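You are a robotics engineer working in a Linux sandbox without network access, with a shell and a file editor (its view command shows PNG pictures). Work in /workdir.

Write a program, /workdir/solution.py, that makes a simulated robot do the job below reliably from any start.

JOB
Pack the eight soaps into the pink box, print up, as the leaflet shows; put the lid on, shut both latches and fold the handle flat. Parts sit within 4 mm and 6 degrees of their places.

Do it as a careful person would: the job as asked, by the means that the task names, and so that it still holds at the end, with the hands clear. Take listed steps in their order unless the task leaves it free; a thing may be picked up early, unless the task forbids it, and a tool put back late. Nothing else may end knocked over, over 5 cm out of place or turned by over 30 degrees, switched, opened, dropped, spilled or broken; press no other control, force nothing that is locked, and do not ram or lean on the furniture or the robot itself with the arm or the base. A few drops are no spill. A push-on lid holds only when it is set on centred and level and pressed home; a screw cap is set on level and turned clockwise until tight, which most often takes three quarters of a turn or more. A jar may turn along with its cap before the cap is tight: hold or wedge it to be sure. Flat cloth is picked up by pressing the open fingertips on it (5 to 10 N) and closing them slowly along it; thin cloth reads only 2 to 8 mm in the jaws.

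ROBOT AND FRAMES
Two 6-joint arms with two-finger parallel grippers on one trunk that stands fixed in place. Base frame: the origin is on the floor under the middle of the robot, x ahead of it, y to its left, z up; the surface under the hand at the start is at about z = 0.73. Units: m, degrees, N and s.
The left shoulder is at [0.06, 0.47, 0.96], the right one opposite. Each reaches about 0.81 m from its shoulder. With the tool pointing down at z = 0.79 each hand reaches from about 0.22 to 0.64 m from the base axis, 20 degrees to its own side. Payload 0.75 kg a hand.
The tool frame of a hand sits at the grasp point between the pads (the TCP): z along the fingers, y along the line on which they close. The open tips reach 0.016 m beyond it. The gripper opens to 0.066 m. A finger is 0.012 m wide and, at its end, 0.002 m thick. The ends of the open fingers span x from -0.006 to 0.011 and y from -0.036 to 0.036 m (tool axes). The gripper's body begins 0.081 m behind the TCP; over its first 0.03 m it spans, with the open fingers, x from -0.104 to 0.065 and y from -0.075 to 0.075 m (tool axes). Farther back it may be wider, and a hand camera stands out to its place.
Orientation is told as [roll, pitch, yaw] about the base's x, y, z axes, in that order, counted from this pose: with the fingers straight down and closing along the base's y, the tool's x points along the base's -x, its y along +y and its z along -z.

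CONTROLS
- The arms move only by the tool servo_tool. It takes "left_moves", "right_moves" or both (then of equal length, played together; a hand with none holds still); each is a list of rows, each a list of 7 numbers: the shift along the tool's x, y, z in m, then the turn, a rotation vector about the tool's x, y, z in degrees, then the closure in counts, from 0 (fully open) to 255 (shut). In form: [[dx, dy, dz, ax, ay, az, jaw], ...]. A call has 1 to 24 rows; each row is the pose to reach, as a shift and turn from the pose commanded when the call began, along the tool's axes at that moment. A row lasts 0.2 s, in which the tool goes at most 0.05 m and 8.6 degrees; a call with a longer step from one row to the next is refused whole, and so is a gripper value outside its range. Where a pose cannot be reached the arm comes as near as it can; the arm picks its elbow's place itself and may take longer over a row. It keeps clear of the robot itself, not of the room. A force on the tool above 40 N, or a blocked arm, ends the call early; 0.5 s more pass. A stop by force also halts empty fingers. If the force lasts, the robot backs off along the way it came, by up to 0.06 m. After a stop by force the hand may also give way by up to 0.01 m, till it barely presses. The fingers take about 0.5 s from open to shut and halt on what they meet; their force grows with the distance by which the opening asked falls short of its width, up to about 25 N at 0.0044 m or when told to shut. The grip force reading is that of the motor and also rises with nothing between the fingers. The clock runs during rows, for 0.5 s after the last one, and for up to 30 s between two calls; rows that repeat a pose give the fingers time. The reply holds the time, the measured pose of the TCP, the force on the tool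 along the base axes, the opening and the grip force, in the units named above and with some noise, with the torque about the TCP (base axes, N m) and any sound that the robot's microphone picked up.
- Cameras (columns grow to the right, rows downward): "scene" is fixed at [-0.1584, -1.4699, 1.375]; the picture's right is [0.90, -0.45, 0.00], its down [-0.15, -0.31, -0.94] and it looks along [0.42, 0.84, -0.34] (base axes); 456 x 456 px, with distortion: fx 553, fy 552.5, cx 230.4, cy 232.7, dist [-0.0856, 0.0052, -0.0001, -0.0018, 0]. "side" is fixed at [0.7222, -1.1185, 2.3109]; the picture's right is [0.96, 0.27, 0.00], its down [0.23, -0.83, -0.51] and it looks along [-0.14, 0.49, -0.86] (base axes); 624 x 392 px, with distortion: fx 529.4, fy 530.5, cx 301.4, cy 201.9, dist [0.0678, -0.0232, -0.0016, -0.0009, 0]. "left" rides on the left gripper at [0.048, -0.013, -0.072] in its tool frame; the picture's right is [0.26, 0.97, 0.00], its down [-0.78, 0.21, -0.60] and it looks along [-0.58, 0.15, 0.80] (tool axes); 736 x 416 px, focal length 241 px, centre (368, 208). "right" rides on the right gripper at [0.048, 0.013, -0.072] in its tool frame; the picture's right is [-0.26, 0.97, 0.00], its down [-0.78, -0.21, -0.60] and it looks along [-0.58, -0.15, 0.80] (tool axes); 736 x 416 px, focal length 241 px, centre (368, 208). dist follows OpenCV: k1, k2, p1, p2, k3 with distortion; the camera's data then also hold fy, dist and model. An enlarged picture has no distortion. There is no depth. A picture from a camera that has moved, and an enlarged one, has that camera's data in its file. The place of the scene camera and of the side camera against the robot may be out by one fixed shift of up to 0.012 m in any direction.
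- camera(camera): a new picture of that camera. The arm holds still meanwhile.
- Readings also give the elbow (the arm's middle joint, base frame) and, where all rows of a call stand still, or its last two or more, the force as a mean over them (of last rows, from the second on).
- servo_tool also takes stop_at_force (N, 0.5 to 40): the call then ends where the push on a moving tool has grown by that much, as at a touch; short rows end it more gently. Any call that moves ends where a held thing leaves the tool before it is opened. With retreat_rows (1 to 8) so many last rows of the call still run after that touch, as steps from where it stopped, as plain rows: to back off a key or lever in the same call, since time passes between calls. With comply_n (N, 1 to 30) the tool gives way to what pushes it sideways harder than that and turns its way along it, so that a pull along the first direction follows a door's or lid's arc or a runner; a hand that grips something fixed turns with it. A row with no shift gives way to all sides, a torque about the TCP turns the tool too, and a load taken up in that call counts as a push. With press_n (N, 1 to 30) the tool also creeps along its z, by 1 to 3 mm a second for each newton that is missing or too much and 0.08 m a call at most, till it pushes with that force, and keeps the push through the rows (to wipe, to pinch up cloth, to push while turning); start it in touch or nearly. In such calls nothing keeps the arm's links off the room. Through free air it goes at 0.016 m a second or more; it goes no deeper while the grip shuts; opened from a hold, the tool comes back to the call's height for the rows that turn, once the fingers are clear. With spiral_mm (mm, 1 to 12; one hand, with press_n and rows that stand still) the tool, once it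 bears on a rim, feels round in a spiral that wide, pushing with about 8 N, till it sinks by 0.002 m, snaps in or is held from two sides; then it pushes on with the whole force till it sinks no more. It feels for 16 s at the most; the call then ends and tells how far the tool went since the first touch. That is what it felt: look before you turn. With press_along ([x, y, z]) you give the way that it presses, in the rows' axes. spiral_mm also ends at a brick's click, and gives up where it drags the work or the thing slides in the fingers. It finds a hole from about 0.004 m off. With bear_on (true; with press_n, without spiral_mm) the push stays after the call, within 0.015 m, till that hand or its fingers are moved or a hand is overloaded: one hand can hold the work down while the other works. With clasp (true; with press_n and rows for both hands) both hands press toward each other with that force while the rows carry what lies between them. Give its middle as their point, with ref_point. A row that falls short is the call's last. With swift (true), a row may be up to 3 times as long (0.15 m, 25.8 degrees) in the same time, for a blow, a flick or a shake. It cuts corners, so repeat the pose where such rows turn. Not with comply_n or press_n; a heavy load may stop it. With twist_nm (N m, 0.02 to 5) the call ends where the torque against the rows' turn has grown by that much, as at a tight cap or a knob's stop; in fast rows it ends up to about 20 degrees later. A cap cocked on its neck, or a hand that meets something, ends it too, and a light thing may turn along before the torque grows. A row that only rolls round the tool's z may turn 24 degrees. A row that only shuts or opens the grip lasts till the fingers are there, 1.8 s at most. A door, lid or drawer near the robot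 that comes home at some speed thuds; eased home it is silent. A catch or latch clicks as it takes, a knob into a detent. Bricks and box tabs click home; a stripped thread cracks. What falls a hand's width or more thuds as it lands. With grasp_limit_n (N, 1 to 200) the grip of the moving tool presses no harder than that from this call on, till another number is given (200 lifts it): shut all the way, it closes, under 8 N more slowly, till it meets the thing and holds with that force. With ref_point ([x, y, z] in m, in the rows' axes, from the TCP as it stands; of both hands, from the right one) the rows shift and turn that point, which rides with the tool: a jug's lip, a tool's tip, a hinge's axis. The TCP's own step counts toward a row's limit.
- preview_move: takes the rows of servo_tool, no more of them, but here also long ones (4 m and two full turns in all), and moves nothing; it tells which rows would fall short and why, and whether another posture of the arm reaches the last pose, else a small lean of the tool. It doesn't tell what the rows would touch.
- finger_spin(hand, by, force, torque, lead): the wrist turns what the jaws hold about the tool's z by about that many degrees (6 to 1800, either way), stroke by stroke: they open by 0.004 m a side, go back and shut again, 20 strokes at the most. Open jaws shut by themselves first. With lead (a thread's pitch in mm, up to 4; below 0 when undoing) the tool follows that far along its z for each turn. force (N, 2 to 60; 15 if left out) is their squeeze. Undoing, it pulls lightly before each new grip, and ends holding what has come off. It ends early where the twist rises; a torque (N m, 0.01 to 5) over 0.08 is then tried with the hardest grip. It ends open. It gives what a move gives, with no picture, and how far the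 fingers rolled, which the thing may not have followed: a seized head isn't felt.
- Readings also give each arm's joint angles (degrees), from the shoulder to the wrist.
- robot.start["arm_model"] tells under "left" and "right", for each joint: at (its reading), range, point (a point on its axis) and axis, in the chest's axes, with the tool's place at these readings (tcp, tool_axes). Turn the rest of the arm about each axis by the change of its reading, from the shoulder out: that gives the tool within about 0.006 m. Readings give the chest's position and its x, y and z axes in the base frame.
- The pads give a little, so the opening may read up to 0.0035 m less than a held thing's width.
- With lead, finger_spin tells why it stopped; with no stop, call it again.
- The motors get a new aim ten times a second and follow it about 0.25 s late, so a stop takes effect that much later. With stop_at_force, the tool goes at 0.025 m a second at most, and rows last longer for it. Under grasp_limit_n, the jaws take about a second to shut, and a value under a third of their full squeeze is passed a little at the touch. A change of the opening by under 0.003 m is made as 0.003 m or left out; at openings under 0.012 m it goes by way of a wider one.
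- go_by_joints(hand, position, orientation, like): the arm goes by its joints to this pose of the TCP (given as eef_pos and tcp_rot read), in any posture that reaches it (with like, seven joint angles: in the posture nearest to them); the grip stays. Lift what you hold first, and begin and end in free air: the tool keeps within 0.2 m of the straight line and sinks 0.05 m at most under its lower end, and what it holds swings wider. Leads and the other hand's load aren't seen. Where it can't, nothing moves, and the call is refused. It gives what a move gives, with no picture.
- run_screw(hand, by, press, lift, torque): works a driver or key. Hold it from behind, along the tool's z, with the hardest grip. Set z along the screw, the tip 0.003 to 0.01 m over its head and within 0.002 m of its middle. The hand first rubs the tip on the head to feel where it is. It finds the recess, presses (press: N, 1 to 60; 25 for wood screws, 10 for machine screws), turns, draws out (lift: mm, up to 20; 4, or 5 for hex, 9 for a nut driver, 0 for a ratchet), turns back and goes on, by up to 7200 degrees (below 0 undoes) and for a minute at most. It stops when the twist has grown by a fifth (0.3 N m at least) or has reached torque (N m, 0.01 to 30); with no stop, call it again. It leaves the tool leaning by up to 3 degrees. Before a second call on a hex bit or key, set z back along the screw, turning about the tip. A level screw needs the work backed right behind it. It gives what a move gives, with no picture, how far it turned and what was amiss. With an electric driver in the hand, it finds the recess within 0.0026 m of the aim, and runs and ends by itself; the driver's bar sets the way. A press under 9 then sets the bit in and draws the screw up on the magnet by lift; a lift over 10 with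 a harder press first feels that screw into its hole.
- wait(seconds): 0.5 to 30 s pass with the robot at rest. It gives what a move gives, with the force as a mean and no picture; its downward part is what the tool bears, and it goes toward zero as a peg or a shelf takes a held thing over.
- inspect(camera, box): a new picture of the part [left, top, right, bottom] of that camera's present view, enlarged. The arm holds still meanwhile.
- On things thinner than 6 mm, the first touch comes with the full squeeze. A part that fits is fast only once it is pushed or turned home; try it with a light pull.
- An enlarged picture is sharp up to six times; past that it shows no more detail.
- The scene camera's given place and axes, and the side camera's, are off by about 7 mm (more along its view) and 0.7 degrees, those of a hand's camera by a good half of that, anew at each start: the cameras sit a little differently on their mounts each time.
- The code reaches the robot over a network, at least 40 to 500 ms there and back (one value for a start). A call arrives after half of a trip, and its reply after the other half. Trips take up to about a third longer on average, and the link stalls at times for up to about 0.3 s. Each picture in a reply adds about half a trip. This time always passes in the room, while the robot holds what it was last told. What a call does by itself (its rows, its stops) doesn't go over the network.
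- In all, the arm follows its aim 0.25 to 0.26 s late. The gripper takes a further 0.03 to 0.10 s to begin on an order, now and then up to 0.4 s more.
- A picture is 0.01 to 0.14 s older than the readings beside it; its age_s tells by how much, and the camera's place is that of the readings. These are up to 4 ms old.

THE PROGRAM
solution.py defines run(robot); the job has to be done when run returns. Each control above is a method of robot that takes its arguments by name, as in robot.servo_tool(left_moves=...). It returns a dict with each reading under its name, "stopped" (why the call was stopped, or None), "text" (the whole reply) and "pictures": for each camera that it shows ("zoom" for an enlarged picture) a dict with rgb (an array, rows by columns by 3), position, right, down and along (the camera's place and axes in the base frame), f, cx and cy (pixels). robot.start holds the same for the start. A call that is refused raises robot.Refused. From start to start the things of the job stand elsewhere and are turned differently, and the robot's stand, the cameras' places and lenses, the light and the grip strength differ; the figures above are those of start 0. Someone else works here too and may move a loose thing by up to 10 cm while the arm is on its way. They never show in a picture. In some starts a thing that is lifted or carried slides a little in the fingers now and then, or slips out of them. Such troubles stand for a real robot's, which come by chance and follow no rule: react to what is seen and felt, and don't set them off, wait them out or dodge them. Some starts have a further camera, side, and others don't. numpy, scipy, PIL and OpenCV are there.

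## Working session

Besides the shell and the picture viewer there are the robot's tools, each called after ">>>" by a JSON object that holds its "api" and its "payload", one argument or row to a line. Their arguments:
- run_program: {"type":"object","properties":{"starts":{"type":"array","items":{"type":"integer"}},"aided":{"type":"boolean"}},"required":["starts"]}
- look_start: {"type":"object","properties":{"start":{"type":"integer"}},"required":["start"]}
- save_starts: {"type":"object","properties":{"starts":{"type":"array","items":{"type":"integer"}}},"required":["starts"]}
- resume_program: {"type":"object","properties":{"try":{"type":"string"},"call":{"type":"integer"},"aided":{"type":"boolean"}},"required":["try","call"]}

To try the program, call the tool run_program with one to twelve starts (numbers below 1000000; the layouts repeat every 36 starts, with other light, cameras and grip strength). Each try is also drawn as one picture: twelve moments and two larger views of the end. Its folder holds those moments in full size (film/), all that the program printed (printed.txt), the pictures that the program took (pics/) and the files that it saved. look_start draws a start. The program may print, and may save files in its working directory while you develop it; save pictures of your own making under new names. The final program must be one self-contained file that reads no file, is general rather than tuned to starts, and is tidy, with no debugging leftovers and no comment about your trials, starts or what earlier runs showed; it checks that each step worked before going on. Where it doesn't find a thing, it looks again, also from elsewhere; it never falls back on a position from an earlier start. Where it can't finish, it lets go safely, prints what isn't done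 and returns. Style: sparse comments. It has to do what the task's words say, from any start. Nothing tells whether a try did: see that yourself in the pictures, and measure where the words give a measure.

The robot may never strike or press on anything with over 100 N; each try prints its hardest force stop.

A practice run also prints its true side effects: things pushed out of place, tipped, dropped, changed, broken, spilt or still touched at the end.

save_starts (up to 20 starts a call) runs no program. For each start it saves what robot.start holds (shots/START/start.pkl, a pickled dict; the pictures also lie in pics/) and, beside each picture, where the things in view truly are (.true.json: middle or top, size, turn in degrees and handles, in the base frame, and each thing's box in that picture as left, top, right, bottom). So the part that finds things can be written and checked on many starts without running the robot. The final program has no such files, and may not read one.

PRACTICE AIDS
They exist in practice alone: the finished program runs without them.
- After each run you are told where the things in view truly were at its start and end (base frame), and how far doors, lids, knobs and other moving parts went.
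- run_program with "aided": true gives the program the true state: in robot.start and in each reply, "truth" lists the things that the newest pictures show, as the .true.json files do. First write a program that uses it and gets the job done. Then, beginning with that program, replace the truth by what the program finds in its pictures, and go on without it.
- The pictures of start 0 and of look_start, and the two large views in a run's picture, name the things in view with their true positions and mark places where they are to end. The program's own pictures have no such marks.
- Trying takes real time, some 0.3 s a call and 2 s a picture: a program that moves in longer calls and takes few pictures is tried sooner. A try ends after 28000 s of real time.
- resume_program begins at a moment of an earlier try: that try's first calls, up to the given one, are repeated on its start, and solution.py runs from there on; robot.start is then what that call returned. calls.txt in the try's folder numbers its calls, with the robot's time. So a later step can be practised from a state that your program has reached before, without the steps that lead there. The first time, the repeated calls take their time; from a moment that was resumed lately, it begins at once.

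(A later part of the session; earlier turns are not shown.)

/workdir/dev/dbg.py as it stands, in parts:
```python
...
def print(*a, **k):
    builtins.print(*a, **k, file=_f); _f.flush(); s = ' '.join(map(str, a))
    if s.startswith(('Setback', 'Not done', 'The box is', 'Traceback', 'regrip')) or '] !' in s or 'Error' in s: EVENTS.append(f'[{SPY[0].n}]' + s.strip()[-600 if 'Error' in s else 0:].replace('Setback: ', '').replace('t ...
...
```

View /workdir/runs/042_start1090/film.png

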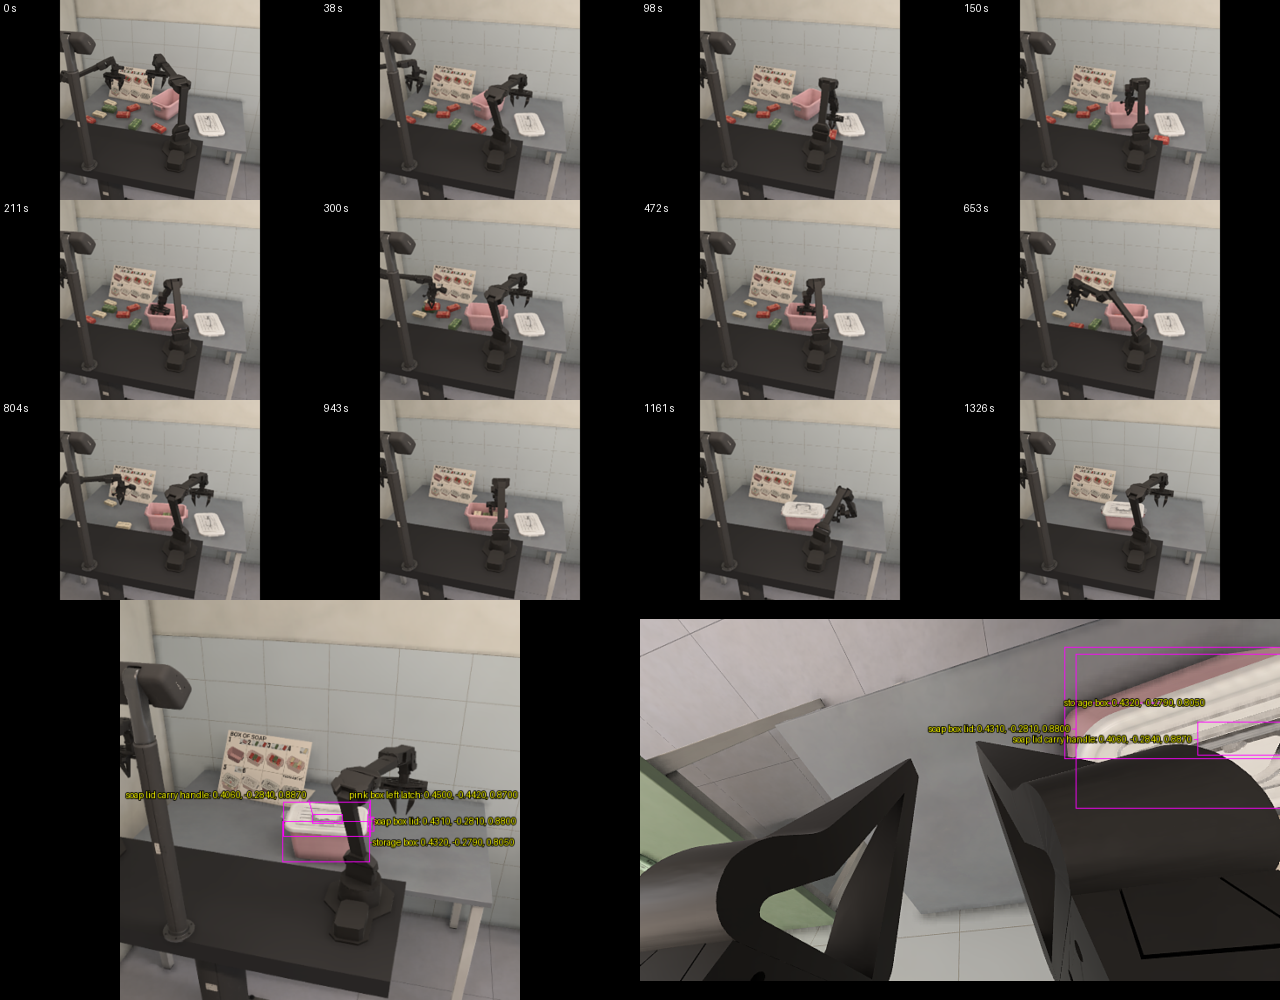

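```bash
cd /workdir/dev && cat > offs.py <<'EOF'
import sys,numpy as np
# lines: start  bx by byaw | x y z yaw | ... | lid x y yaw
for l in sys.stdin:
    if not l.strip(): continue
    parts=[list(map(float,p.split())) for p in l.split('|')]
    s,bx,by,ba=parts[0]; c,sn=np.cos(np.radians(ba)),np.sin(np.radians(ba)); R=np.array([[c,sn],[-sn,c]])
    out=[];ang=[]
    for x,y,z,a in parts[1:-1]:
        p=R@[x-bx,y-by]*1000; p[0]-=71*round(p[0]/71); out.append(np.hypot(*p)); ang.append(abs((a-ba-90+90)%180-90))
    lx,ly,la=parts[-1]
    print(int(s),len(out),'soaps max %.1f mm %.0f deg'%(max(out),max(ang)),np.round(out,1),'lid %.1f mm'%(1000*np.hypot(lx-bx,ly-by)))
EOF
python offs.py <<'EOF'
1081 .417 -.238 -81|.405 -.169 0 9|.406 -.168 0 -171|.406 -.168 0 -171|.416 -.238 0 9|.427 -.309 0 8|.426 -.308 0 -171|.428 -.308 0 9|.415 -.239 98
1084 .468 -.263 105|.487 -.332 0 -165|.45 -.195 0 -165|.485 -.332 0 -165|.468 -.264 0 15|.468 -.262 0 15|.452 -.196 0 -166|.486 -.332 0 -165|.45 -.195 0 15|.468 -.264 -75
1087 .436 -.266 -82|.425 -.196 0 8|.427 -.195 0 8|.446 -.335 0 -172|.435 -.266 0 8|.435 -.266 0 -172|.445 -.336 0 8|.445 -.336 0 -172|.427 -.196 0 8|.436 -.266 -82
1090 .432 -.279 97|.44 -.353 0 -173|.425 -.211 0 6|.44 -.351 0 7|.432 -.28 0 -173|.431 -.281 0 7|.424 -.212 0 -173|.425 -.211 0 7|.431 -.281 -83
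1093 .388 -.262 -82|.377 -.193 0 8|.399 -.332 0 9|.388 -.261 0 8|.388 -.263 0 8|.398 -.334 0 -173|.379 -.193 0 8|.387 -.262 98
1096 .371 -.322 86|.376 -.251 0 -4|.377 -.251 0 175|.376 -.252 0 176|.37 -.322 0 176|.367 -.395 0 176|.364 -.393 0 -4|.366 -.393 0 -4|.369 -.321 86
1099 .413 -.267 -81|.423 -.339 0 -171|.403 -.199 0 -172|.401 -.198 0 -171|.413 -.268 0 9|.412 -.268 0 -171|.403 -.198 0 -171|.423 -.338 0 -172|.423 -.337 0 9|.411 -.268 99
1102 .436 -.288 95|.43 -.217 0 -175|.443 -.36 0 5|.444 -.358 0 6|.436 -.289 0 6|.436 -.288 0 5|.431 -.217 0 -174|.443 -.359 0 -176|.431 -.218 0 -175|.434 -.288 95
1105 .397 -.265 98|.407 -.335 0 8|.389 -.195 0 7|.396 -.265 0 -172|.397 -.265 0 -171|.407 -.335 0 -173|.387 -.193 0 8|.407 -.334 0 8|.396 -.265 98
1108 .446 -.26 -81|.436 -.189 0 8|.436 -.19 0 9|.436 -.19 0 -171|.447 -.26 0 9|.446 -.261 0 8|.457 -.331 0 8|.458 -.33 0 9|.447 -.261 -81
1111 .426 -.248 97|.417 -.178 0 -173|.435 -.318 0 -173|.435 -.318 0 8|.426 -.249 0 8|.426 -.249 0 8|.416 -.177 0 8|.434 -.319 0 -174|.418 -.178 0 7|.425 -.249 98
1114 .409 -.249 -80|.396 -.18 0 10|.397 -.18 0 -170|.398 -.179 0 11|.409 -.25 0 10|.41 -.25 0 11|.424 -.318 0 -169|.422 -.319 0 -169|.422 -.318 0 11|.407 -.248 100
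EOF
```

```text
1081 7 soaps max 2.1 mm 1 deg [1.4 0.2 0.2 1.  1.4 2.1 0.2] lid 2.2 mm
1084 8 soaps max 2.9 mm 1 deg [0.8 0.7 1.4 1.  1.  2.9 0.6 0.7] lid 1.0 mm
1087 8 soaps max 1.3 mm 0 deg [1.2 1.1 1.3 1.  1.  0.9 0.9 0.9] lid 0.0 mm
1090 7 soaps max 3.6 mm 1 deg [3.6 3.  1.7 1.  2.2 3.5 3. ] lid 2.2 mm
1093 6 soaps max 1.7 mm 1 deg [1.7 1.2 1.  1.  1.7 1.6] lid 1.0 mm
1096 7 soaps max 2.4 mm 1 deg [0.2 1.1 0.8 1.  2.4 2.1 0.2] lid 2.2 mm
1099 8 soaps max 2.4 mm 1 deg [2.2 2.4 1.4 1.  1.4 1.6 1.4 1.1] lid 2.2 mm
1102 8 soaps max 2.0 mm 1 deg [0.3 1.5 2.  1.  0.  1.2 0.9 1.4] lid 2.0 mm
1105 7 soaps max 1.9 mm 1 deg [0.3 1.9 1.  0.  0.3 1.7 1.3] lid 1.0 mm
1108 7 soaps max 1.4 mm 1 deg [1.4 1.1 1.1 1.  1.  0.9 0.9] lid 1.4 mm
1111 8 soaps max 1.4 mm 1 deg [0.6 0.6 0.6 1.  1.  1.4 0.8 0.8] lid 1.4 mm
1114 8 soaps max 2.8 mm 1 deg [1.1 1.  1.3 1.  1.4 2.8 0.7 1.1] lid 2.2 mm
```

```bash
cd /workdir && cat dev/src/i_pack.py dev/src/g_look.py
```

```text
# ---------------------------------------------------------------- packing

BOX_VIEWS = ((0.22, 0), (0.17, 30), (0.19, -30), (0.26, 0))
SLOT_PITCH = 0.071
SLOTS = [('red', -1), ('red', 1), ('green', 0)] * 2 + [('cream', -1), ('cream', 1)]
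# Tilt, offset and depth of the grip. In the first layer the hand leans, so that its cameras clear the rim.
SLOT_GRIPS = [(15, 0.016, 0.013)] * 2 + [(9, 0.007, 0.013)] + [(0, 0, 0.015)] * 5


def slot_pose(index):
    """Where a soap belongs, in the box's frame."""
    column = SLOTS[index][1]
    top = BOX_FLOOR + sum(SOAP[kind][2] for kind, other in SLOTS[:index + 1] if other == column)
    return shift(column * SLOT_PITCH, 0, top) @ turn('z', 90)


def rocked(kind, roll, pitch):
    """A soap tipped about its middle and raised to stand on its lowest edge."""
    middle = up(-SOAP[kind][2] / 2)
    T = turn('y', pitch) @ turn('x', roll)
    half = SOAP[kind] / 2 - 0.003
    return up(np.abs(T[..., 2, :3]) @ half - half[2]) @ middle @ T @ inv(middle)


def handy(box):
    """Whether the right arm can fill a box that stands so, and the arms can reach its latches."""
    x, y, askew = box[..., 0, 3], box[..., 1, 3], wrap(yaw_of(box) - 90, 180)
    left_end = np.stack([x - 0.33 * np.sin(askew * DEG), y + 0.33 * np.cos(askew * DEG)], -1)
    return ((0.36 < x) & (x < 0.535) & (-0.335 < y) & (y < -0.2) & (np.abs(askew) < 17)
            & (norm(left_end - SHOULDER['left'][:2]) < 0.592))


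class Packing(Handling):
    def __init__(self, robot):
        super().__init__(robot)
        self.tries = [0] * len(SLOTS)

    @property
    def filled(self):
        return {soap.slot: soap for soap in self.soaps if soap.packed}

    def station_box(self):
        """Brings the box to where both arms can work on it, its long side toward the robot."""
        for _ in range(14):
            planner, bold = self.planners()
            judge, here = bold if self.filled else planner, self.pose(self.box)
            soaps = [thing for thing in self.loose() if thing.kind in SOAP]
            if handy(here) and not any(judge.stranded(soap, self.box, here) for soap in soaps):
                return
            goals = planner.places(self.box, np.arange(0.38, 0.53, 0.02), np.arange(-0.32, -0.21, 0.02),
                                   [82, 90, 98, -82, -90, -98])
            goals = goals[handy(shift(0.015, -0.012) @ goals)]
            cost = 12 * norm(goals[:, :2, 3] - [0.43, -0.27]) + np.abs(wrap(yaw_of(goals) - 95, 180)) / 20
            move = planner.toward_box_place(self.box, goals, cost) or bold.toward_box_place(self.box, goals, cost)
            if not move:
                break
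            self.make(move)
        raise Setback('no room for the box')

    def placing_pose(self, arm, slot):
        """The tool's pose that sets the held soap in this slot, as level as the walls allow."""
        kind, box = arm.held.kind, self.pose(self.box)
        slot = max((slot, slot @ turn('z', 180)), key=lambda T: -(box @ T @ inv(arm.grasp))[0, 0])
        angles = grid(np.arange(-18.0, 19), np.arange(-6.0, 7, 2))
        tools = slot @ rocked(kind, *angles.T) @ inv(arm.grasp)
        room = wall_gap(apply(tools, gripper_points(OPEN)))
        best = (np.abs(angles) @ [1, 3] + 4000 * np.maximum(0.0045 - room, 0)).argmin()
        print('placing', angles[best], room[best].round(4))  # DEBUG
        if room[best] < 0.0005:
            raise Setback(f'the {arm.held.name} sits badly in the fingers')
        return box @ tools[best]

    def set_in(self, arm, slot):
        """Lowers the held soap to this place in the box and lets go."""
        soap, top = arm.held, TABLE + slot[2, 3]
        middle = up(-SOAP[soap.kind][2] / 2)
        T = self.placing_pose(arm, slot)
        rise = min((arm.tool @ arm.grasp)[2, 3], TABLE + BOX_HEIGHT + 0.025 + SOAP[soap.kind][2]) - top
        arm.line(up(rise) @ T, up(0.011) @ T, learn=True)
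        for _ in range(3):
            grasp = arm.grasp
            arm.settle(up(0.003) @ T, grasp @ middle, 0.0007, 0.002)
            self.check_held(arm)
            if (np.abs(to_twist(inv(grasp) @ arm.grasp)) > spread(0.0008, 1.5)).any():
                T = self.placing_pose(arm, slot)
            miss = arm.miss(T, arm.grasp @ middle)
            print('settled', (miss * 1000).round(1), arm.force)  # DEBUG
            if norm(miss[:2]) < 0.0016 and miss[2] < 0.006:
                break
        if miss[2] > 0.008:
            raise Setback(f'the {soap.name} does not go down')
        soap.packed = True
        self.release(arm, top)
        # Seen from here and then from above with the rim, the soap tells the arm's error deep in the box.
        self.observe(arm)
        arm.line(up(TABLE + BOX_HEIGHT + 0.04 - top) @ arm.tool, step=0.015)

    def misfit(self, index):
        """How far a packed soap lies from its slot, as a part of what the job allows."""
        off = inv(self.pose(self.box) @ slot_pose(index)) @ self.pose(self.filled[index])
        return max(norm(off[:3, 3]) / 0.004, abs(wrap(yaw_of(off), 180)) / 6, tilt_of(off) / 6)

    def write_off(self, arm):
        thing = arm.held
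        super().write_off(arm)
        if thing.slot is not None and self.over_box(self.pose(thing)[:3, 3]):
            thing.packed, thing.z = True, TABLE + slot_pose(thing.slot)[2, 3]

    def see_packed(self, soap):
        """Looks into the box, from other places too if need be, till this soap shows."""
        arm = self.take('right')
        arm.opening = OPEN
        for distance, aside in BOX_VIEWS:
            if soap in self.look_in_box(arm, distance, aside).sightings:
                return
            soap.known = False
        soap.packed, soap.z = False, soap.table_z
        raise Setback(f'a {soap.name} is not seen in the box')

    def regrip(self, soap):
        """Takes hold of a soap in the box again."""
        arm, box, here = self.take('right'), self.pose(self.box), self.pose(soap)
        here = here @ turn('z', 180 * (here[0, 0] < 0))
        choices = grid(np.arange(-22, 23), np.arange(0, 28, 1.5), np.arange(-0.009, 0.034, 0.003))
        roll, tilt, offset = choices.T
        tools = (here @ shift(offset, 0, -0.009 - 0.033 * np.abs(np.sin(roll * DEG)))
                 @ turn('x', roll) @ turn('y', -tilt) @ DOWN @ inv(TIP))
        points = apply(tools, gripper_points(OPEN))
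        room = wall_gap(apply(inv(box), points))
        others = {other: self.pose(other) for other in self.soaps if other.packed and other is not soap}
        if others:
            room = np.minimum(room, gaps(others, points).min(1) + 0.002)
        unusual = np.abs(choices - [0, *SLOT_GRIPS[soap.slot][:2]]) @ [1, 0.3, 200]
        best = (unusual + 4000 * np.maximum(0.004 - room, 0)).argmin()
        print('regrip', choices[best], room[best])  # DEBUG
        if room[best] < -0.002:
            raise Setback(f'the fingers have no room at the {soap.name}')
        arm.opening = OPEN
        arm.travel(up(TABLE + BOX_HEIGHT + 0.04 - here[2, 3]) @ tools[best], self.layout())
        self.grasp(arm, soap, tools[best], 0.012)
        return arm

    def pack_next(self):
        """Sets the next soap in, or one that is out of place again, and looks at the result."""
        self.search([self.box])
        index = self.unfinished_slots()[0]
        slot = slot_pose(index)
        if index in self.filled:
            if not self.filled[index].known:
                return self.see_packed(self.filled[index])
            if self.tries[index] > 8:
                raise Setback(f'a {self.filled[index].name} does not stay in its place')
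            self.tries[index] += 1
            arm = self.regrip(self.filled[index])
        else:
            self.station_box()
            arm = self.fetch(SLOTS[index][0], either_way('carry', ['right'], [(grip_pose(*SLOT_GRIPS[index]), 1)]))
            arm.held.slot = index
            self.look_in_box(arm, 0.19)
            if not self.filled:
                # Nothing guides the hand in the empty box, so the first soap goes by way of its middle.
                slot[0, 3], self.tries[index] = 0, -1
        self.set_in(arm, slot)
        self.see_packed(self.filled[index])
        off = inv(slot_pose(index)) @ inv(self.pose(self.box)) @ self.pose(self.filled[index])  # DEBUG
        print('PACKED', index, (off[:2, 3] * 1000).round(1), wrap(yaw_of(off), 180).round(1), 'true', true_off(self, index))  # DEBUG

    def unfinished_slots(self):
        def uncovered(index):
            return not any(other > index and SLOTS[other][1] == SLOTS[index][1] for other in self.filled)

        def allowed(index):
            tries = self.tries[index]
            return 2 if tries > 5 else min(0.56 + 0.09 * tries, 0.92) if index == max(self.filled) else 0.92

        askew = [index for index, soap in self.filled.items()
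                 if uncovered(index) and (not soap.known or self.misfit(index) > allowed(index))]
        return askew + [index for index in range(len(SLOTS)) if index not in self.filled]


# ---------------------------------------------------------------- looking

EDGES = {'box': box_edges, 'lid': lid_edges, 'closed': closed_edges}
# What a thing looks like from above: its colour, its half sizes and their height in its frame.
TOPS = {'box': ('box', RIM_OUT[:2], 0.14), 'lid': ('lid', LID_OUT[:2], 0.013), 'closed': ('lid', LID_OUT[:2], 0.152),
        **{kind: (kind, size[:2] / 2, 0) for kind, size in SOAP.items()}}
FACE = {kind: grid(np.linspace(-0.42, 0.42, 6) * size[0], np.linspace(-0.4, 0.4, 3) * size[1], [0])
        for kind, size in SOAP.items()}
FACE['box'], FACE['lid'] = outline_points(RIM_OUT, BOX_HEIGHT, 5, 3, 1)[0], outline_points(LID_OUT, 0.013, 5, 3, 1)[0]
LEAST_PART = {'box': 0.2, 'lid': 0.4, 'red': 0.4, 'green': 0.4, 'cream': 0.4}
CLEAR_RAY = (0, -0.47, 1)
PARKED = {'left': flat(0.3, 0.42, -10, 1.04) @ DOWN, 'right': flat(0.3, -0.55, 0, 1.04) @ DOWN}
SQUARE = {'left': [-15, -35], 'right': [15, 35]}
LOOKOUTS = (('left', 0.27, 0.22), ('left', 0.42, 0.2), ('left', 0.58, 0.2),
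            ('right', 0.3, -0.15), ('right', 0.47, -0.1), ('right', 0.64, -0.2),
            ('right', 0.6, -0.6), ('right', 0.45, -0.65), ('right', 0.3, -0.62))
LEAFLET_LOOKOUTS = ((0.58, 0.18, [-15, 0]), (0.66, 0.1, [-25]), (0.62, 0.32, [0, 15]), (0.6, 0.0, [-40, -25]))
# Until the leaflet has been seen, the arms keep out of the far left of the table.
FAR_LEFT = flat(0.6, 0.16, 0)


class Scene:
    """The things on the table and the means to keep track of them."""

    def __init__(self, robot):
        self.robot, self.estimate = robot, Estimate()
        self.arms = {hand: Arm(robot, hand, self.estimate) for hand in HANDS}
        self.box, self.lid, self.leaflet = map(self.estimate.new_thing, ('box', 'lid', 'leaflet'))
        self.soaps = [self.estimate.new_thing(kind) for kind in ['red'] * 4 + ['green', 'cream'] * 2]
        self.things, self.pose = [self.box, self.lid, *self.soaps], self.estimate.pose
        self.front, self.busy, self.patches = 1.0, None, []
        self.surveyed = self.box_in_sight = False

    def held(self):
        return [arm.held for arm in self.arms.values() if arm.held]

    def loose(self):
        return [thing for thing in self.things if thing not in self.held() and not thing.packed]

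    def over_box(self, point):
        return outline_distance(apply(inv(self.pose(self.box)), [point]), RIM_IN)[0] < 0

    def layout(self, *leave_out):
        layout = {thing: self.pose(thing) for thing in self.loose() if thing.found}
        if self.lid.packed:
            layout[self.lid] = up(LID_SEAT) @ self.pose(self.box)
        layout[self.leaflet] = (self.pose(self.leaflet) if self.leaflet.found else FAR_LEFT) @ LEANING
        return without(layout, *leave_out)

    def shape(self, thing):
        return 'closed' if thing is self.box and self.lid.packed else thing.kind

    def take(self, hand):
        """The arm to work with, once the other is out of its way."""
        if self.busy != hand:
            other = self.arms['left' if hand == 'right' else 'right']
            other.travel(PARKED[other.hand], self.layout())
        self.busy = hand
        return self.arms[hand]

    def viewpoint(self, arm, point, distance, yaws=None, tilts=(-10, 3, 15, 28, 40), ray=CLEAR_RAY):
        away = point - SHOULDER[arm.hand]
        yaws = np.arctan2(away[1], away[0]) / DEG + np.array([0, 25, -25]) if yaws is None else yaws
        for more, tilt, yaw in itertools.product((0, 0.05, 0.1, 0.16), tilts, yaws):
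            T = turn('z', yaw) @ turn('y', -tilt) @ DOWN
            T[:3, 3] = point - apply(T @ arm.mount, [unit(np.array(ray)) * (distance + more)])[0]
            q = arm.joints_for(T)
            if min(joint_margin(q), q[2] - 15) > 2 and arm.room(T, self.layout()) > 0.02:
                return T
        raise Setback(f'the {arm.hand} arm has no place to look from')

    def look_at(self, arm, point, distance, *choices):
        arm.travel(self.viewpoint(arm, np.asarray(point), distance, *choices), self.layout())
        return self.observe(arm)

    def calibrate(self, arm, point):
        """Finds the camera's seat from the fingers in its picture, and its white balance from the table."""
        arm.travel(self.viewpoint(arm, np.array(point), 0.38), self.layout())
        fits, nominal = [], camera_mount(arm.hand)
        for opening in (0.042, OPEN, 0.05, 0.034, OPEN):
            arm.fingers(opening)
            view = arm.picture()
            sighting = see_fingers(view, nominal, arm.gap)
            if sighting and sighting.match > 0.7:
                fits.append(to_twist(inv(sighting.T @ nominal)))
            agreeing = [fit for fit in fits if norm((fit - fits[-1])[:3]) < 0.001]
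            if len(agreeing) > 1 and opening == OPEN:
                arm.mount = nominal @ from_twist(np.mean(agreeing, 0))
                view.hide_fingers(arm.mount, arm.gap)
                table = inv(arm.tool @ arm.mount) @ flat(0.52, -0.22, 0)
                colours, seen = view.rectify(view.rgb, table, (125, 45), 0.01)
                colours = colours[seen > 0] + 1
                grey = np.median(colours / colours.mean(1, keepdims=True), 0)
                arm.balance = arm.balance / grey
                return
        raise Setback(f'the {arm.hand} camera does not show its fingers clearly')

    def camera(self, view):
        return self.estimate.tool(view.hand, view.q, view.load) @ view.mount

    def visible(self, view, thing):
        """The part of a thing's upper face that this picture should show well."""
        camera, points = self.camera(view), apply(self.pose(thing), FACE[thing.kind])
        local, rays = apply(inv(camera), points), camera[:3, 3] - points
        steep, near = (0.55, 0.5) if thing.kind in SOAP else (0.42, 0.65)
        shown = ((sample(view.free, view.project(local)) > 0.99) & (local[:, 2] > 0.02)
                 & (unit(rays)[:, 2] > steep) & (norm(rays) < near))
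        if thing.packed:
            above = [other for other in self.soaps if other.packed and other.known and other.z > thing.z + 0.02
                     and norm((self.pose(other) - self.pose(thing))[:2, 3]) < 0.045]
            line = points[:, None] + rays[:, None] * np.linspace(0, 1, 25)[:, None]
            shown &= (wall_gap(apply(inv(self.pose(self.box)), line)) > 0) & (not above)
        return shown.mean()

    def box_moved(self, before):
        """Moves what is packed along with the box, whose two ends look alike."""
        if (inv(before) @ self.pose(self.box))[0, 0] < 0:
            self.estimate.x[self.box.slots[2]] += 180
        for soap in self.soaps:
            if soap.packed:
                self.estimate.put(soap, self.pose(self.box) @ inv(before) @ self.pose(soap), doubt=(0.005, 0.005, 2))

    def accept(self, view, thing, sighting):
        """Takes in a sighting of a thing: where it was, level at a new place, or propped up on something."""
        estimate, before, seen = self.estimate, self.pose(thing), self.camera(view) @ sighting.T
        if not (thing.known and thing.lean is None and estimate.update(thing, view, sighting)):
            saved = estimate.x.copy(), estimate.P.copy(), thing.lean
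            estimate.put(thing, seen)
            if not estimate.update(thing, view, sighting):
                propped = 5 < tilt_of(seen) < 50 or (abs(seen[2, 3] - thing.z) > 0.012 and tilt_of(seen) < 50)
                if not (propped and thing.kind in SOAP and sighting.match > 0.75 and sighting.seen > 0.6):
                    estimate.x, estimate.P, thing.lean = saved
                    return False
                thing.lean = inv(self.pose(thing)) @ seen
            if thing is self.box:
                self.box_moved(before)
        for other in self.soaps:
            # Two soaps can't lie in one place.
            if thing.kind in SOAP and norm((self.pose(other) - self.pose(thing))[:3, 3] * [1, 1, 1.5]) < 0.036:
                other.known &= other in self.held()
        thing.found = thing.known = True
        view.sightings[thing] = sighting
        return True

    def refresh(self, view, thing):
        T = inv(self.camera(view)) @ self.pose(thing)
        if thing.kind in SOAP:
            sighting = see_soap(view, thing.kind, T) or see_soap(view, thing.kind, T, 0.026, np.arange(-24, 25, 6))
        else:
            sighting = follow_outline(view, T, EDGES[self.shape(thing)])
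            moved = sighting and norm((sighting.T - T)[:3, 3]) > 0.01
            if moved and sighting.match + sighting.seen / 2 < (0.88 if self.lid.packed else 1.03):
                return False
        return bool(sighting) and self.accept(view, thing, sighting)

    def glance(self, arm, thing, T):
        """Looks at a thing from T, and from a little aside if glare or the fingers hide it there."""
        for aside in T @ pose([(0, 0, 0), (0.03, 0, -0.04), (0.02, 0.035, -0.075), (0.02, -0.035, -0.075)]):
            room, least = (arm.room(place, self.layout()) for place in (aside, T))
            if joint_margin(arm.joints_for(aside)) > -3 and room >= min(least, 0.015):
                arm.travel(aside, self.layout())
                if abs(arm.gap - arm.opening) > 0.004 and not arm.held:
                    arm.fingers(arm.opening)
                view = self.observe(arm)
                if thing in view.sightings or self.refresh(view, thing):
                    return view
        thing.known = False
        raise Setback(f'the {thing.name} is not where it was')

    def scan(self, view, things, z):
        """Searches a picture at this height for things of one kind that aren't where they were thought to be."""
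        kind, shape, before = things[0].kind, self.shape(things[0]), self.camera(view)
        colour, half, top = TOPS[shape]
        blobs = find_blobs(view, before, colour, half, z + top, *((6, 0.012) if kind in SOAP else (2, 0.03)))
        self.patches += [(score, kind, (x, y)) for x, y, _, score in blobs if score > 0.3]
        for x, y, yaw, _ in sorted(blobs, key=lambda blob: norm(blob[:2] - before[:2, 3]) * (kind in SOAP)):
            T = inv(before) @ flat(x, y, yaw, z)
            if kind in SOAP:
                sighting = see_soap(view, kind, T, 0.014, np.add.outer([0, 180], [-12, -6, 0, 6, 12]).ravel())
            else:
                sighting = see_outline(view, T, EDGES[shape], WIDE_SEARCH)
            if not sighting or sighting.seen < 0.5 or norm(sighting.T[:3, 3]) > 0.65:
                continue
            place = (self.camera(view) @ sighting.T)[:3, 3]
            if things[0].packed and not self.over_box(place):
                continue
            away = {thing: norm((self.pose(thing)[:3, 3] - place) * [1, 1, 2 * thing.packed]) for thing in things}
            options = ([thing for thing in things if thing.known and away[thing] < 0.045]
                       or [thing for thing in things if not thing.known])
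            if options and min(options, key=away.get) not in view.sightings:
                self.accept(view, min(options, key=away.get), sighting)

    def observe(self, arm):
        """Takes a picture and brings all that it shows up to date."""
        view = arm.picture()
        view.hide_fingers(arm.mount, arm.gap)
        view.sightings, view.grasp = {}, None
        if arm.held:
            kind, T = arm.held.kind, inv(arm.mount) @ arm.grasp
            if kind in SOAP:
                sighting = see_soap(view, kind, T, 0.01) or see_soap(view, kind, T @ shift(z=-0.008), 0.03)
            else:
                lid = arm.tool @ arm.grasp
                sighting = see_held_lid(view, T, T @ inv(lid) @ flat(*lid[:2, 3], yaw_of(lid), lid[2, 3]))
            if sighting:
                arm.grasp = view.grasp = arm.mount @ sighting.T
            view.hide(apply(inv(arm.mount) @ arm.grasp, BODY[kind]), 5)
        self.check(view, [self.box])
        self.box_in_sight = self.box in view.sightings
        if not self.lid.packed:
            self.check(view, [soap for soap in self.soaps if soap.packed and self.box.known])
            free = view.free.copy()
            if self.box.known:
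                view.hide(apply(inv(self.camera(view)) @ self.pose(self.box), BODY['box']), 2)
            self.check(view, [thing for thing in self.loose() if thing is not self.box])
            view.free = free
        return view

    def check(self, view, things):
        for thing in things:
            if thing.known:
                self.estimate.loosen(thing, (0.0001, 0.0001, 0.03))
                part = 0.5 if self.shape(thing) == 'closed' else self.visible(view, thing)
                if part > LEAST_PART[thing.kind] and not self.refresh(view, thing) and not thing.packed:
                    thing.known = part < (0.6 if thing is self.box else 0.9)
        for lost in {thing.kind: thing for thing in things if not thing.known}.values():
            for rise in (0, 0.03, -0.03) if lost.packed else (0,):
                if not lost.known:
                    self.scan(view, [thing for thing in things if thing.kind == lost.kind], lost.z + rise)

    def find_leaflet(self, view):
        """The foot of the leaflet is where a wide bright sheet begins behind the bare table."""
        best, cell = (0.2, None), 0.005
        for yaw in np.arange(-12, 13, 2):
            T = flat(0.68, 0.16, yaw)
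            bright, seen = view.rectify(colour_map(view, 'leaflet'), inv(self.camera(view)) @ T, (151, 81), cell)
            kernel = np.pad(np.ones((84, 5), np.float32), ((0, 0), (5, 0)), constant_values=-1)
            kernel = np.pad(kernel, ((6, 6), (0, 0)))
            kernel[:6, 5:] = kernel[-6:, 5:] = -1
            score = cv2.filter2D((bright - 0.5) * seen, -1, kernel / 420, borderType=cv2.BORDER_CONSTANT)
            _, top, _, (column, row) = cv2.minMaxLoc(score)
            best = max(best, (top, T @ shift((column - 40.5) * cell, (row - 75) * cell)), key=lambda item: item[0])
        if best[1] is not None and best[0] > 0.4:
            self.estimate.put(self.leaflet, best[1])
            self.leaflet.found = True

    def look_round(self, thing, place, sides=3):
        """Looks for a thing of this kind at a place from one side after the other, since glare can hide it."""
        point = np.array([*place, thing.table_z + TOPS[self.shape(thing)][2]])
        hands = sorted(HANDS, key=lambda hand: norm(SHOULDER[hand] - point) - 0.1 * (hand == self.busy))
        missing = [other for other in self.things if other.kind == thing.kind and not other.known]
        for hand, tilts in [(hands[0], (0, 12, 25, 40)), (hands[0], (38, 25)), (hands[1], (10, 25, 40))][:sides]:
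            try:
                T = self.viewpoint(self.arms[hand], point, 0.27 if thing.kind in SOAP else 0.33, None, tilts)
            except Setback:
                continue
            self.take(hand).travel(T, self.layout())
            self.observe(self.arms[hand])
            if any(other.known for other in missing):
                return

    def unexplained(self, kinds, visited):
        """Patches of colour, best first, that lie at no known thing and have not been visited."""
        known = {thing: T for thing, T in self.layout().items() if thing.known or thing is self.leaflet}
        return [(kind, place) for _, kind, place in sorted(self.patches, reverse=True)
                if kind in kinds and 0.18 < place[0] < 0.75
                and all(norm(np.subtract(place, other)) > 0.06 for other in visited)
                and gaps(known, np.array([[*place, TABLE + 0.02]])).min() > 0.012]

    def search(self, things):
        """Looks for these things where they last were, at patches of their colour, and from all round."""
        for thing in things:
            if thing.found and not thing.known:
                self.look_round(thing, self.pose(thing)[:2, 3], 1)
        lookouts, visited = list(itertools.product((False, True), LOOKOUTS)), []
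        while missing := {thing.kind: thing for thing in things if not thing.known}:
            patches = self.unexplained(missing, visited)
            if patches and len(visited) < 3 + (2 * len(LOOKOUTS) - len(lookouts)) // 2:
                kind, place = patches[0]
                visited.append(place)
                self.look_round(missing[kind], place)
            elif lookouts:
                again, (hand, x, y) = lookouts.pop(0)
                yaws = None if again else SQUARE[hand]
                self.look_at(self.take(hand), (x + 0.06 * again, y, TABLE + 0.03), 0.36, yaws)
            else:
                raise Setback('not found: ' + ', '.join(thing.name for thing in missing.values()))
        if all(thing.known for thing in self.loose()):
            self.patches = []

    def survey(self):
        """Finds everything; seeing things from several postures also tells the arms' errors."""
        self.calibrate(self.take('right'), (0.42, -0.27, 0.82))
        self.observe(self.arms['right'])
        self.search([self.box])
        arm = self.take('right')
        for yaw in (-25, 60):
            self.look_at(arm, self.pose(self.box)[:3, 3] + [0, 0, BOX_HEIGHT], 0.25, [yaw, 20])
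        self.look_at(arm, (0.48, -0.6, TABLE), 0.4)
        arm = self.take('left')
        self.calibrate(arm, (0.42, 0.14, 0.78))
        # The soaps look alike, so the left arm takes its bearings from the box first.
        self.look_at(arm, (0.38, 0.0, TABLE + 0.03), 0.36, [-50])
        self.look_at(arm, (0.42, 0.14, 0.78), 0.38)
        self.look_at(arm, (0.27, 0.22, TABLE + 0.03), 0.36, SQUARE['left'])
        for x, y, yaws in LEAFLET_LOOKOUTS:
            if not self.leaflet.found:
                self.find_leaflet(self.look_at(arm, (x, y, TABLE + 0.03), 0.36, yaws))
        if not self.leaflet.found:
            raise Setback('not found: leaflet')
        self.search(self.loose())
        feet = [apply(self.pose(thing), prism_points(*PRISMS[thing.kind][0])) for thing in self.loose()]
        self.front = np.vstack(feet)[:, 0].min()
        self.surveyed = True
```

```bash
cd /workdir/dev && cat t73.py; for r in 035 037 040; do echo == $r; python t73.py $r; done 2>&1 | cut -c1-200
```

```text
# last true offset of each packed soap, from the truth in the logged pictures
import pickle,sys,glob
from sol import *
np.set_printoptions(suppress=True, precision=1, linewidth=190)
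allo=[]
for d in sorted(sum((glob.glob(f'/workdir/runs/{r}_start*') for r in sys.argv[1:]),[])):
    LOG=pickle.load(open(d+'/log.pkl','rb')); last={}
    for l in LOG:
        tr=l.get('truth') or []
        b=[t for t in tr if t['name']=='storage box']
        if not b or l.get('load'): continue
        B=flat(*b[0]['centre'][:2],b[0]['yaw']); E=l['poses'][0][1]
        B=B@turn('z',180*((inv(B)@E)[0,0]<0))
        for t in tr:
            if t['name']!='soap pack': continue
            for i in range(8):
                S=B@slot_pose(i); c=(S@up(-SOAP[SLOTS[i][0]][2]/2))[:3,3]; o=S[:3,:3].T@(np.array(t['centre'])-c)*1000
                if norm(o)<14: last[i]=(o,wrap(t['yaw']-yaw_of(S),180),l['n'])
    print(d[-12:],'box',B[:2,3]*100,' '.join(f"{norm(last[i][0]):.1f}/{abs(last[i][1]):.0f}" if i in last else '-' for i in range(8)), [last[i][2] for i in sorted(last)])
    allo+=[(i,*o,a) for i,(o,a,n) in last.items()]
allo=np.array(allo)
for i in range(8):
    m=allo[allo[:,0]==i]; print(i,'mean',m[:,1:].mean(0),'std',m[:,1:].std(0),'max',norm(m[:,1:4]).max().round(1))
== 035
035_start237 box [ 42.4 -26.6] 2.2/0 1.7/0 1.0/0 1.0/1 1.5/1 1.0/1 1.1/0 1.6/0 [565, 565, 565, 565, 565, 565, 565, 565]
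035_start238 box [ 43.7 -30.5] 2.8/2 0.8/1 1.0/0 2.7/1 1.8/0 1.0/0 2.2/0 0.8/0 [839, 839, 839, 839, 839, 839, 839, 839]
035_start242 box [ 49.6 -25.9] 1.0/1 0.9/1 1.0/1 1.8/1 0.8/0 1.0/1 0.7/1 1.7/0 [644, 644, 644, 644, 644, 644, 644, 644]
035_start243 box [ 39.6 -23.9] 3.0/0 1.2/2 1.0/0 1.7/2 1.3/2 1.0/0 1.2/0 2.4/0 [566, 566, 566, 566, 566, 566, 566, 566]
035_start246 box [ 43.7 -26.6] 1.3/0 0.9/0 1.0/0 1.8/0 1.3/0 1.0/0 0.3/0 0.9/0 [624, 624, 624, 624, 624, 624, 624, 624]
035_start258 box [ 50.8 -21.4] 1.4/2 1.4/1 1.4/1 1.1/0 0.9/0 1.4/1 0.2/1 1.0/0 [530, 530, 530, 530, 530, 530, 530, 530]
035_start261 box [ 46.6 -29.6] 1.6/1 1.6/1 1.4/0 0.9/0 1.0/0 0.0/0 0.6/0 0.8/0 [582, 582, 582, 582, 429, 582, 582, 582]
035_start263 box [ 42.6 -28.4] 2.1/1 1.6/0 1.4/1 1.5/0 0.9/0 1.4/0 1.5/0 0.6/0 [692, 692, 692, 692, 692, 692, 692, 692]
035_start265 box [ 41.3 -23.9] 1.2/1 1.3/1 0.0/0 1.7/0 0.5/0 1.4/1 0.2/0 0.9/0 [665, 665, 665, 665, 665, 665, 665, 665]
035_start269 box [ 48.9 -22.2] - - - - - - - - []
035_start271 box [ 42.7 -27.7] 0.9/1 1.6/0 1.0/0 1.6/0 0.9/0 0.0/0 0.8/0 1.7/0 [672, 672, 672, 672, 672, 672, 672, 672]
035_start283 box [ 42.8 -23.5] 0.9/0 2.1/1 1.4/1 2.4/0 2.0/0 1.0/1 3.3/0 0.3/0 [632, 632, 632, 632, 632, 632, 632, 632]
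0 mean [ 0.7 -0.4 -0.5 -0.1] std [1.1 1.  0.  1.1] max 3.0
1 mean [-0.2 -0.5 -0.5 -0.4] std [0.7 1.  0.  0.9] max 2.1
2 mean [-0.2  0.2  0.   0.4] std [0.8 0.8 0.  0.5] max 1.4
3 mean [ 0.2 -0.6 -0.5 -0.3] std [1.3 0.8 0.  0.7] max 2.7
4 mean [-0.5  0.2 -0.5 -0.3] std [0.7 0.7 0.  0.6] max 2.0
5 mean [-0.7 -0.2  0.   0.3] std [0.5 0.6 0.  0.6] max 1.4
6 mean [ 0.3 -0.7  0.   0.2] std [0.7 1.  0.  0.4] max 3.3
7 mean [-0.1  0.6  0.   0. ] std [1.1 0.4 0.  0. ] max 2.4
== 037
037_start111 box [ 48.5 -27. ] 0.9/1 0.9/0 1.0/1 1.4/0 1.4/1 1.4/1 1.3/0 0.3/0 [614, 614, 614, 614, 614, 614, 614, 614]
037_start218 box [ 40.  -23.8] 1.0/0 1.2/1 0.0/0 0.5/1 1.0/0 1.0/1 0.2/0 1.6/0 [640, 640, 640, 640, 640, 640, 640, 640]
037_start225 box [ 48.4 -27.4] 3.4/0 0.8/1 0.0/1 0.8/1 2.1/0 1.4/1 1.5/1 1.5/1 [711, 711, 711, 711, 711, 711, 711, 711]
037_start269 box [ 43.4 -26.3] 1.5/0 2.4/0 1.4/1 1.5/0 1.5/0 1.0/1 0.6/1 1.2/1 [631, 631, 631, 631, 631, 631, 631, 485]
037_start290 box [ 39.9 -24.3] 0.8/0 0.8/1 1.4/0 1.6/0 1.8/1 1.0/0 0.6/1 2.2/1 [702, 702, 702, 702, 702, 702, 702, 702]
037_start291 box [ 43.6 -24.7] 2.1/1 0.9/0 1.0/1 1.0/0 1.7/0 0.0/0 0.6/0 0.6/0 [591, 591, 591, 591, 591, 591, 591, 591]
037_start292 box [ 46.8 -27.1] 2.3/0 1.3/0 1.0/1 1.0/0 0.5/0 0.0/1 1.5/0 0.9/0 [538, 538, 538, 538, 538, 538, 538, 538]
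037_start298 box [ 41.9 -30.6] 2.3/0 1.6/1 1.0/0 1.6/0 1.0/0 0.0/0 1.7/0 1.4/0 [653, 653, 653, 653, 653, 653, 653, 653]
037_start302 box [ 41.  -28.4] 1.2/0 1.7/0 1.0/1 1.7/0 0.6/1 1.4/0 3.0/0 0.7/1 [617, 617, 617, 617, 617, 617, 617, 617]
037_start305 box [ 44.3 -27.5] 1.3/0 0.9/0 0.0/1 1.4/0 1.4/0 0.0/1 1.3/0 0.3/0 [664, 664, 664, 664, 664, 664, 664, 664]
037_start310 box [ 43.6 -27.6] 1.6/1 2.2/0 1.0/0 1.4/0 1.9/0 0.0/0 1.3/0 2.1/0 [745, 745, 745, 745, 745, 745, 745, 745]
037_start341 box [ 42.6 -26.6] 2.9/2 0.8/0 2.0/0 2.5/1 1.0/0 1.0/0 2.6/0 0.6/0 [678, 678, 678, 678, 678, 678, 678, 678]
0 mean [-0.4 -0.1 -0.5 -0.2] std [1.3 1.2 0.  0.7] max 3.4
1 mean [ 0.2 -0.1 -0.5 -0.2] std [0.9 1.  0.  0.6] max 2.4
2 mean [ 0.  -0.4  0.   0.6] std [0.5 0.9 0.  0.5] max 2.0
3 mean [-0.1 -1.  -0.5  0.1] std [0.6 0.7 0.  0.5] max 2.5
4 mean [ 0.1  0.4 -0.5 -0.1] std [0.9 0.9 0.  0.5] max 2.1
5 mean [-0.1 -0.2  0.   0.5] std [0.5 0.7 0.  0.5] max 1.4
6 mean [ 0.3 -1.1  0.   0.3] std [0.8 0.8 0.  0.4] max 3.0
7 mean [0.3 0.7 0.  0.2] std [0.8 0.7 0.  0.6] max 2.2
== 040
040_start397 box [ 40.1 -24.1] 1.9/1 1.9/0 1.0/0 1.5/0 1.2/0 0.0/0 1.6/0 1.1/0 [605, 605, 605, 605, 605, 605, 605, 605]
040_start400 box [ 46.8 -26.6] 1.0/1 1.5/0 0.0/1 1.3/1 1.0/0 1.0/0 0.9/0 0.9/1 [624, 624, 624, 624, 624, 624, 624, 624]
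040_start403 box [ 43.2 -26.4] 1.5/0 1.0/1 1.0/1 1.0/0 1.2/0 1.0/1 1.1/0 0.9/0 [639, 639, 639, 639, 639, 639, 639, 639]
040_start406 box [ 42.6 -30.6] 2.5/0 2.8/0 2.0/0 1.7/0 0.8/1 1.4/0 2.5/0 0.7/0 [689, 689, 689, 689, 689, 689, 689, 689]
040_start409 box [ 38.4 -29.1] 1.2/1 2.2/1 1.0/0 0.6/0 1.4/1 0.0/1 0.9/0 3.4/1 [697, 697, 697, 697, 697, 697, 697, 697]
040_start412 box [ 35.8 -26.1] 2.0/1 0.6/1 0.0/0 1.3/1 0.6/0 1.0/0 1.1/0 1.2/0 [605, 605, 605, 605, 605, 605, 605, 605]
040_start415 box [ 42.7 -26.8] 0.6/0 1.1/0 1.0/0 1.7/0 1.7/0 0.0/0 0.3/1 0.3/0 [700, 700, 700, 700, 700, 700, 700, 700]
040_start418 box [ 43.6 -27.9] 0.6/2 1.0/1 1.4/0 0.9/1 0.9/0 1.0/0 0.8/0 1.1/1 [703, 703, 703, 703, 703, 703, 703, 703]
040_start421 box [ 41.2 -27.1] 1.8/1 1.4/0 1.0/1 1.4/1 1.4/1 0.0/1 2.5/1 1.3/1 [656, 656, 656, 656, 656, 656, 656, 656]
040_start424 box [ 43.8 -26.4] 0.8/1 0.8/1 0.0/0 0.8/1 0.8/1 0.0/1 0.6/1 0.6/1 [636, 636, 636, 636, 636, 636, 636, 636]
040_start427 box [ 43.7 -23.9] 1.0/1 0.8/1 1.0/1 1.0/0 0.8/1 0.0/1 0.7/1 0.7/1 [1285, 1285, 1285, 1285, 1285, 1285, 1285, 1285]
040_start430 box [ 39.5 -21. ] 1.0/0 1.3/1 2.2/0 1.0/0 0.5/2 1.4/1 1.1/0 2.1/0 [746, 746, 746, 746, 746, 746, 746, 746]
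0 mean [ 0.5  0.3 -0.5  0.4] std [0.9 0.9 0.  0.9] max 2.5
1 mean [ 0.  -0.7 -0.5 -0.1] std [1.  0.8 0.  0.8] max 2.8
2 mean [ 0.  -0.2  0.   0.3] std [0.4 1.1 0.  0.5] max 2.2
3 mean [-0.3 -0.5 -0.5  0.3] std [0.6 0.8 0.  0.6] max 1.7
4 mean [-0.1  0.5 -0.5 -0.1] std [0.4 0.7 0.  0.9] max 1.7
5 mean [-0.3 -0.   0.   0.5] std [0.6 0.5 0.  0.5] max 1.4
6 mean [ 0.2 -0.6  0.   0.3] std [1.1 0.5 0.  0.5] max 2.5
7 mean [0.6 0.4 0.  0.5] std [1.  0.8 0.  0.5] max 3.4
```

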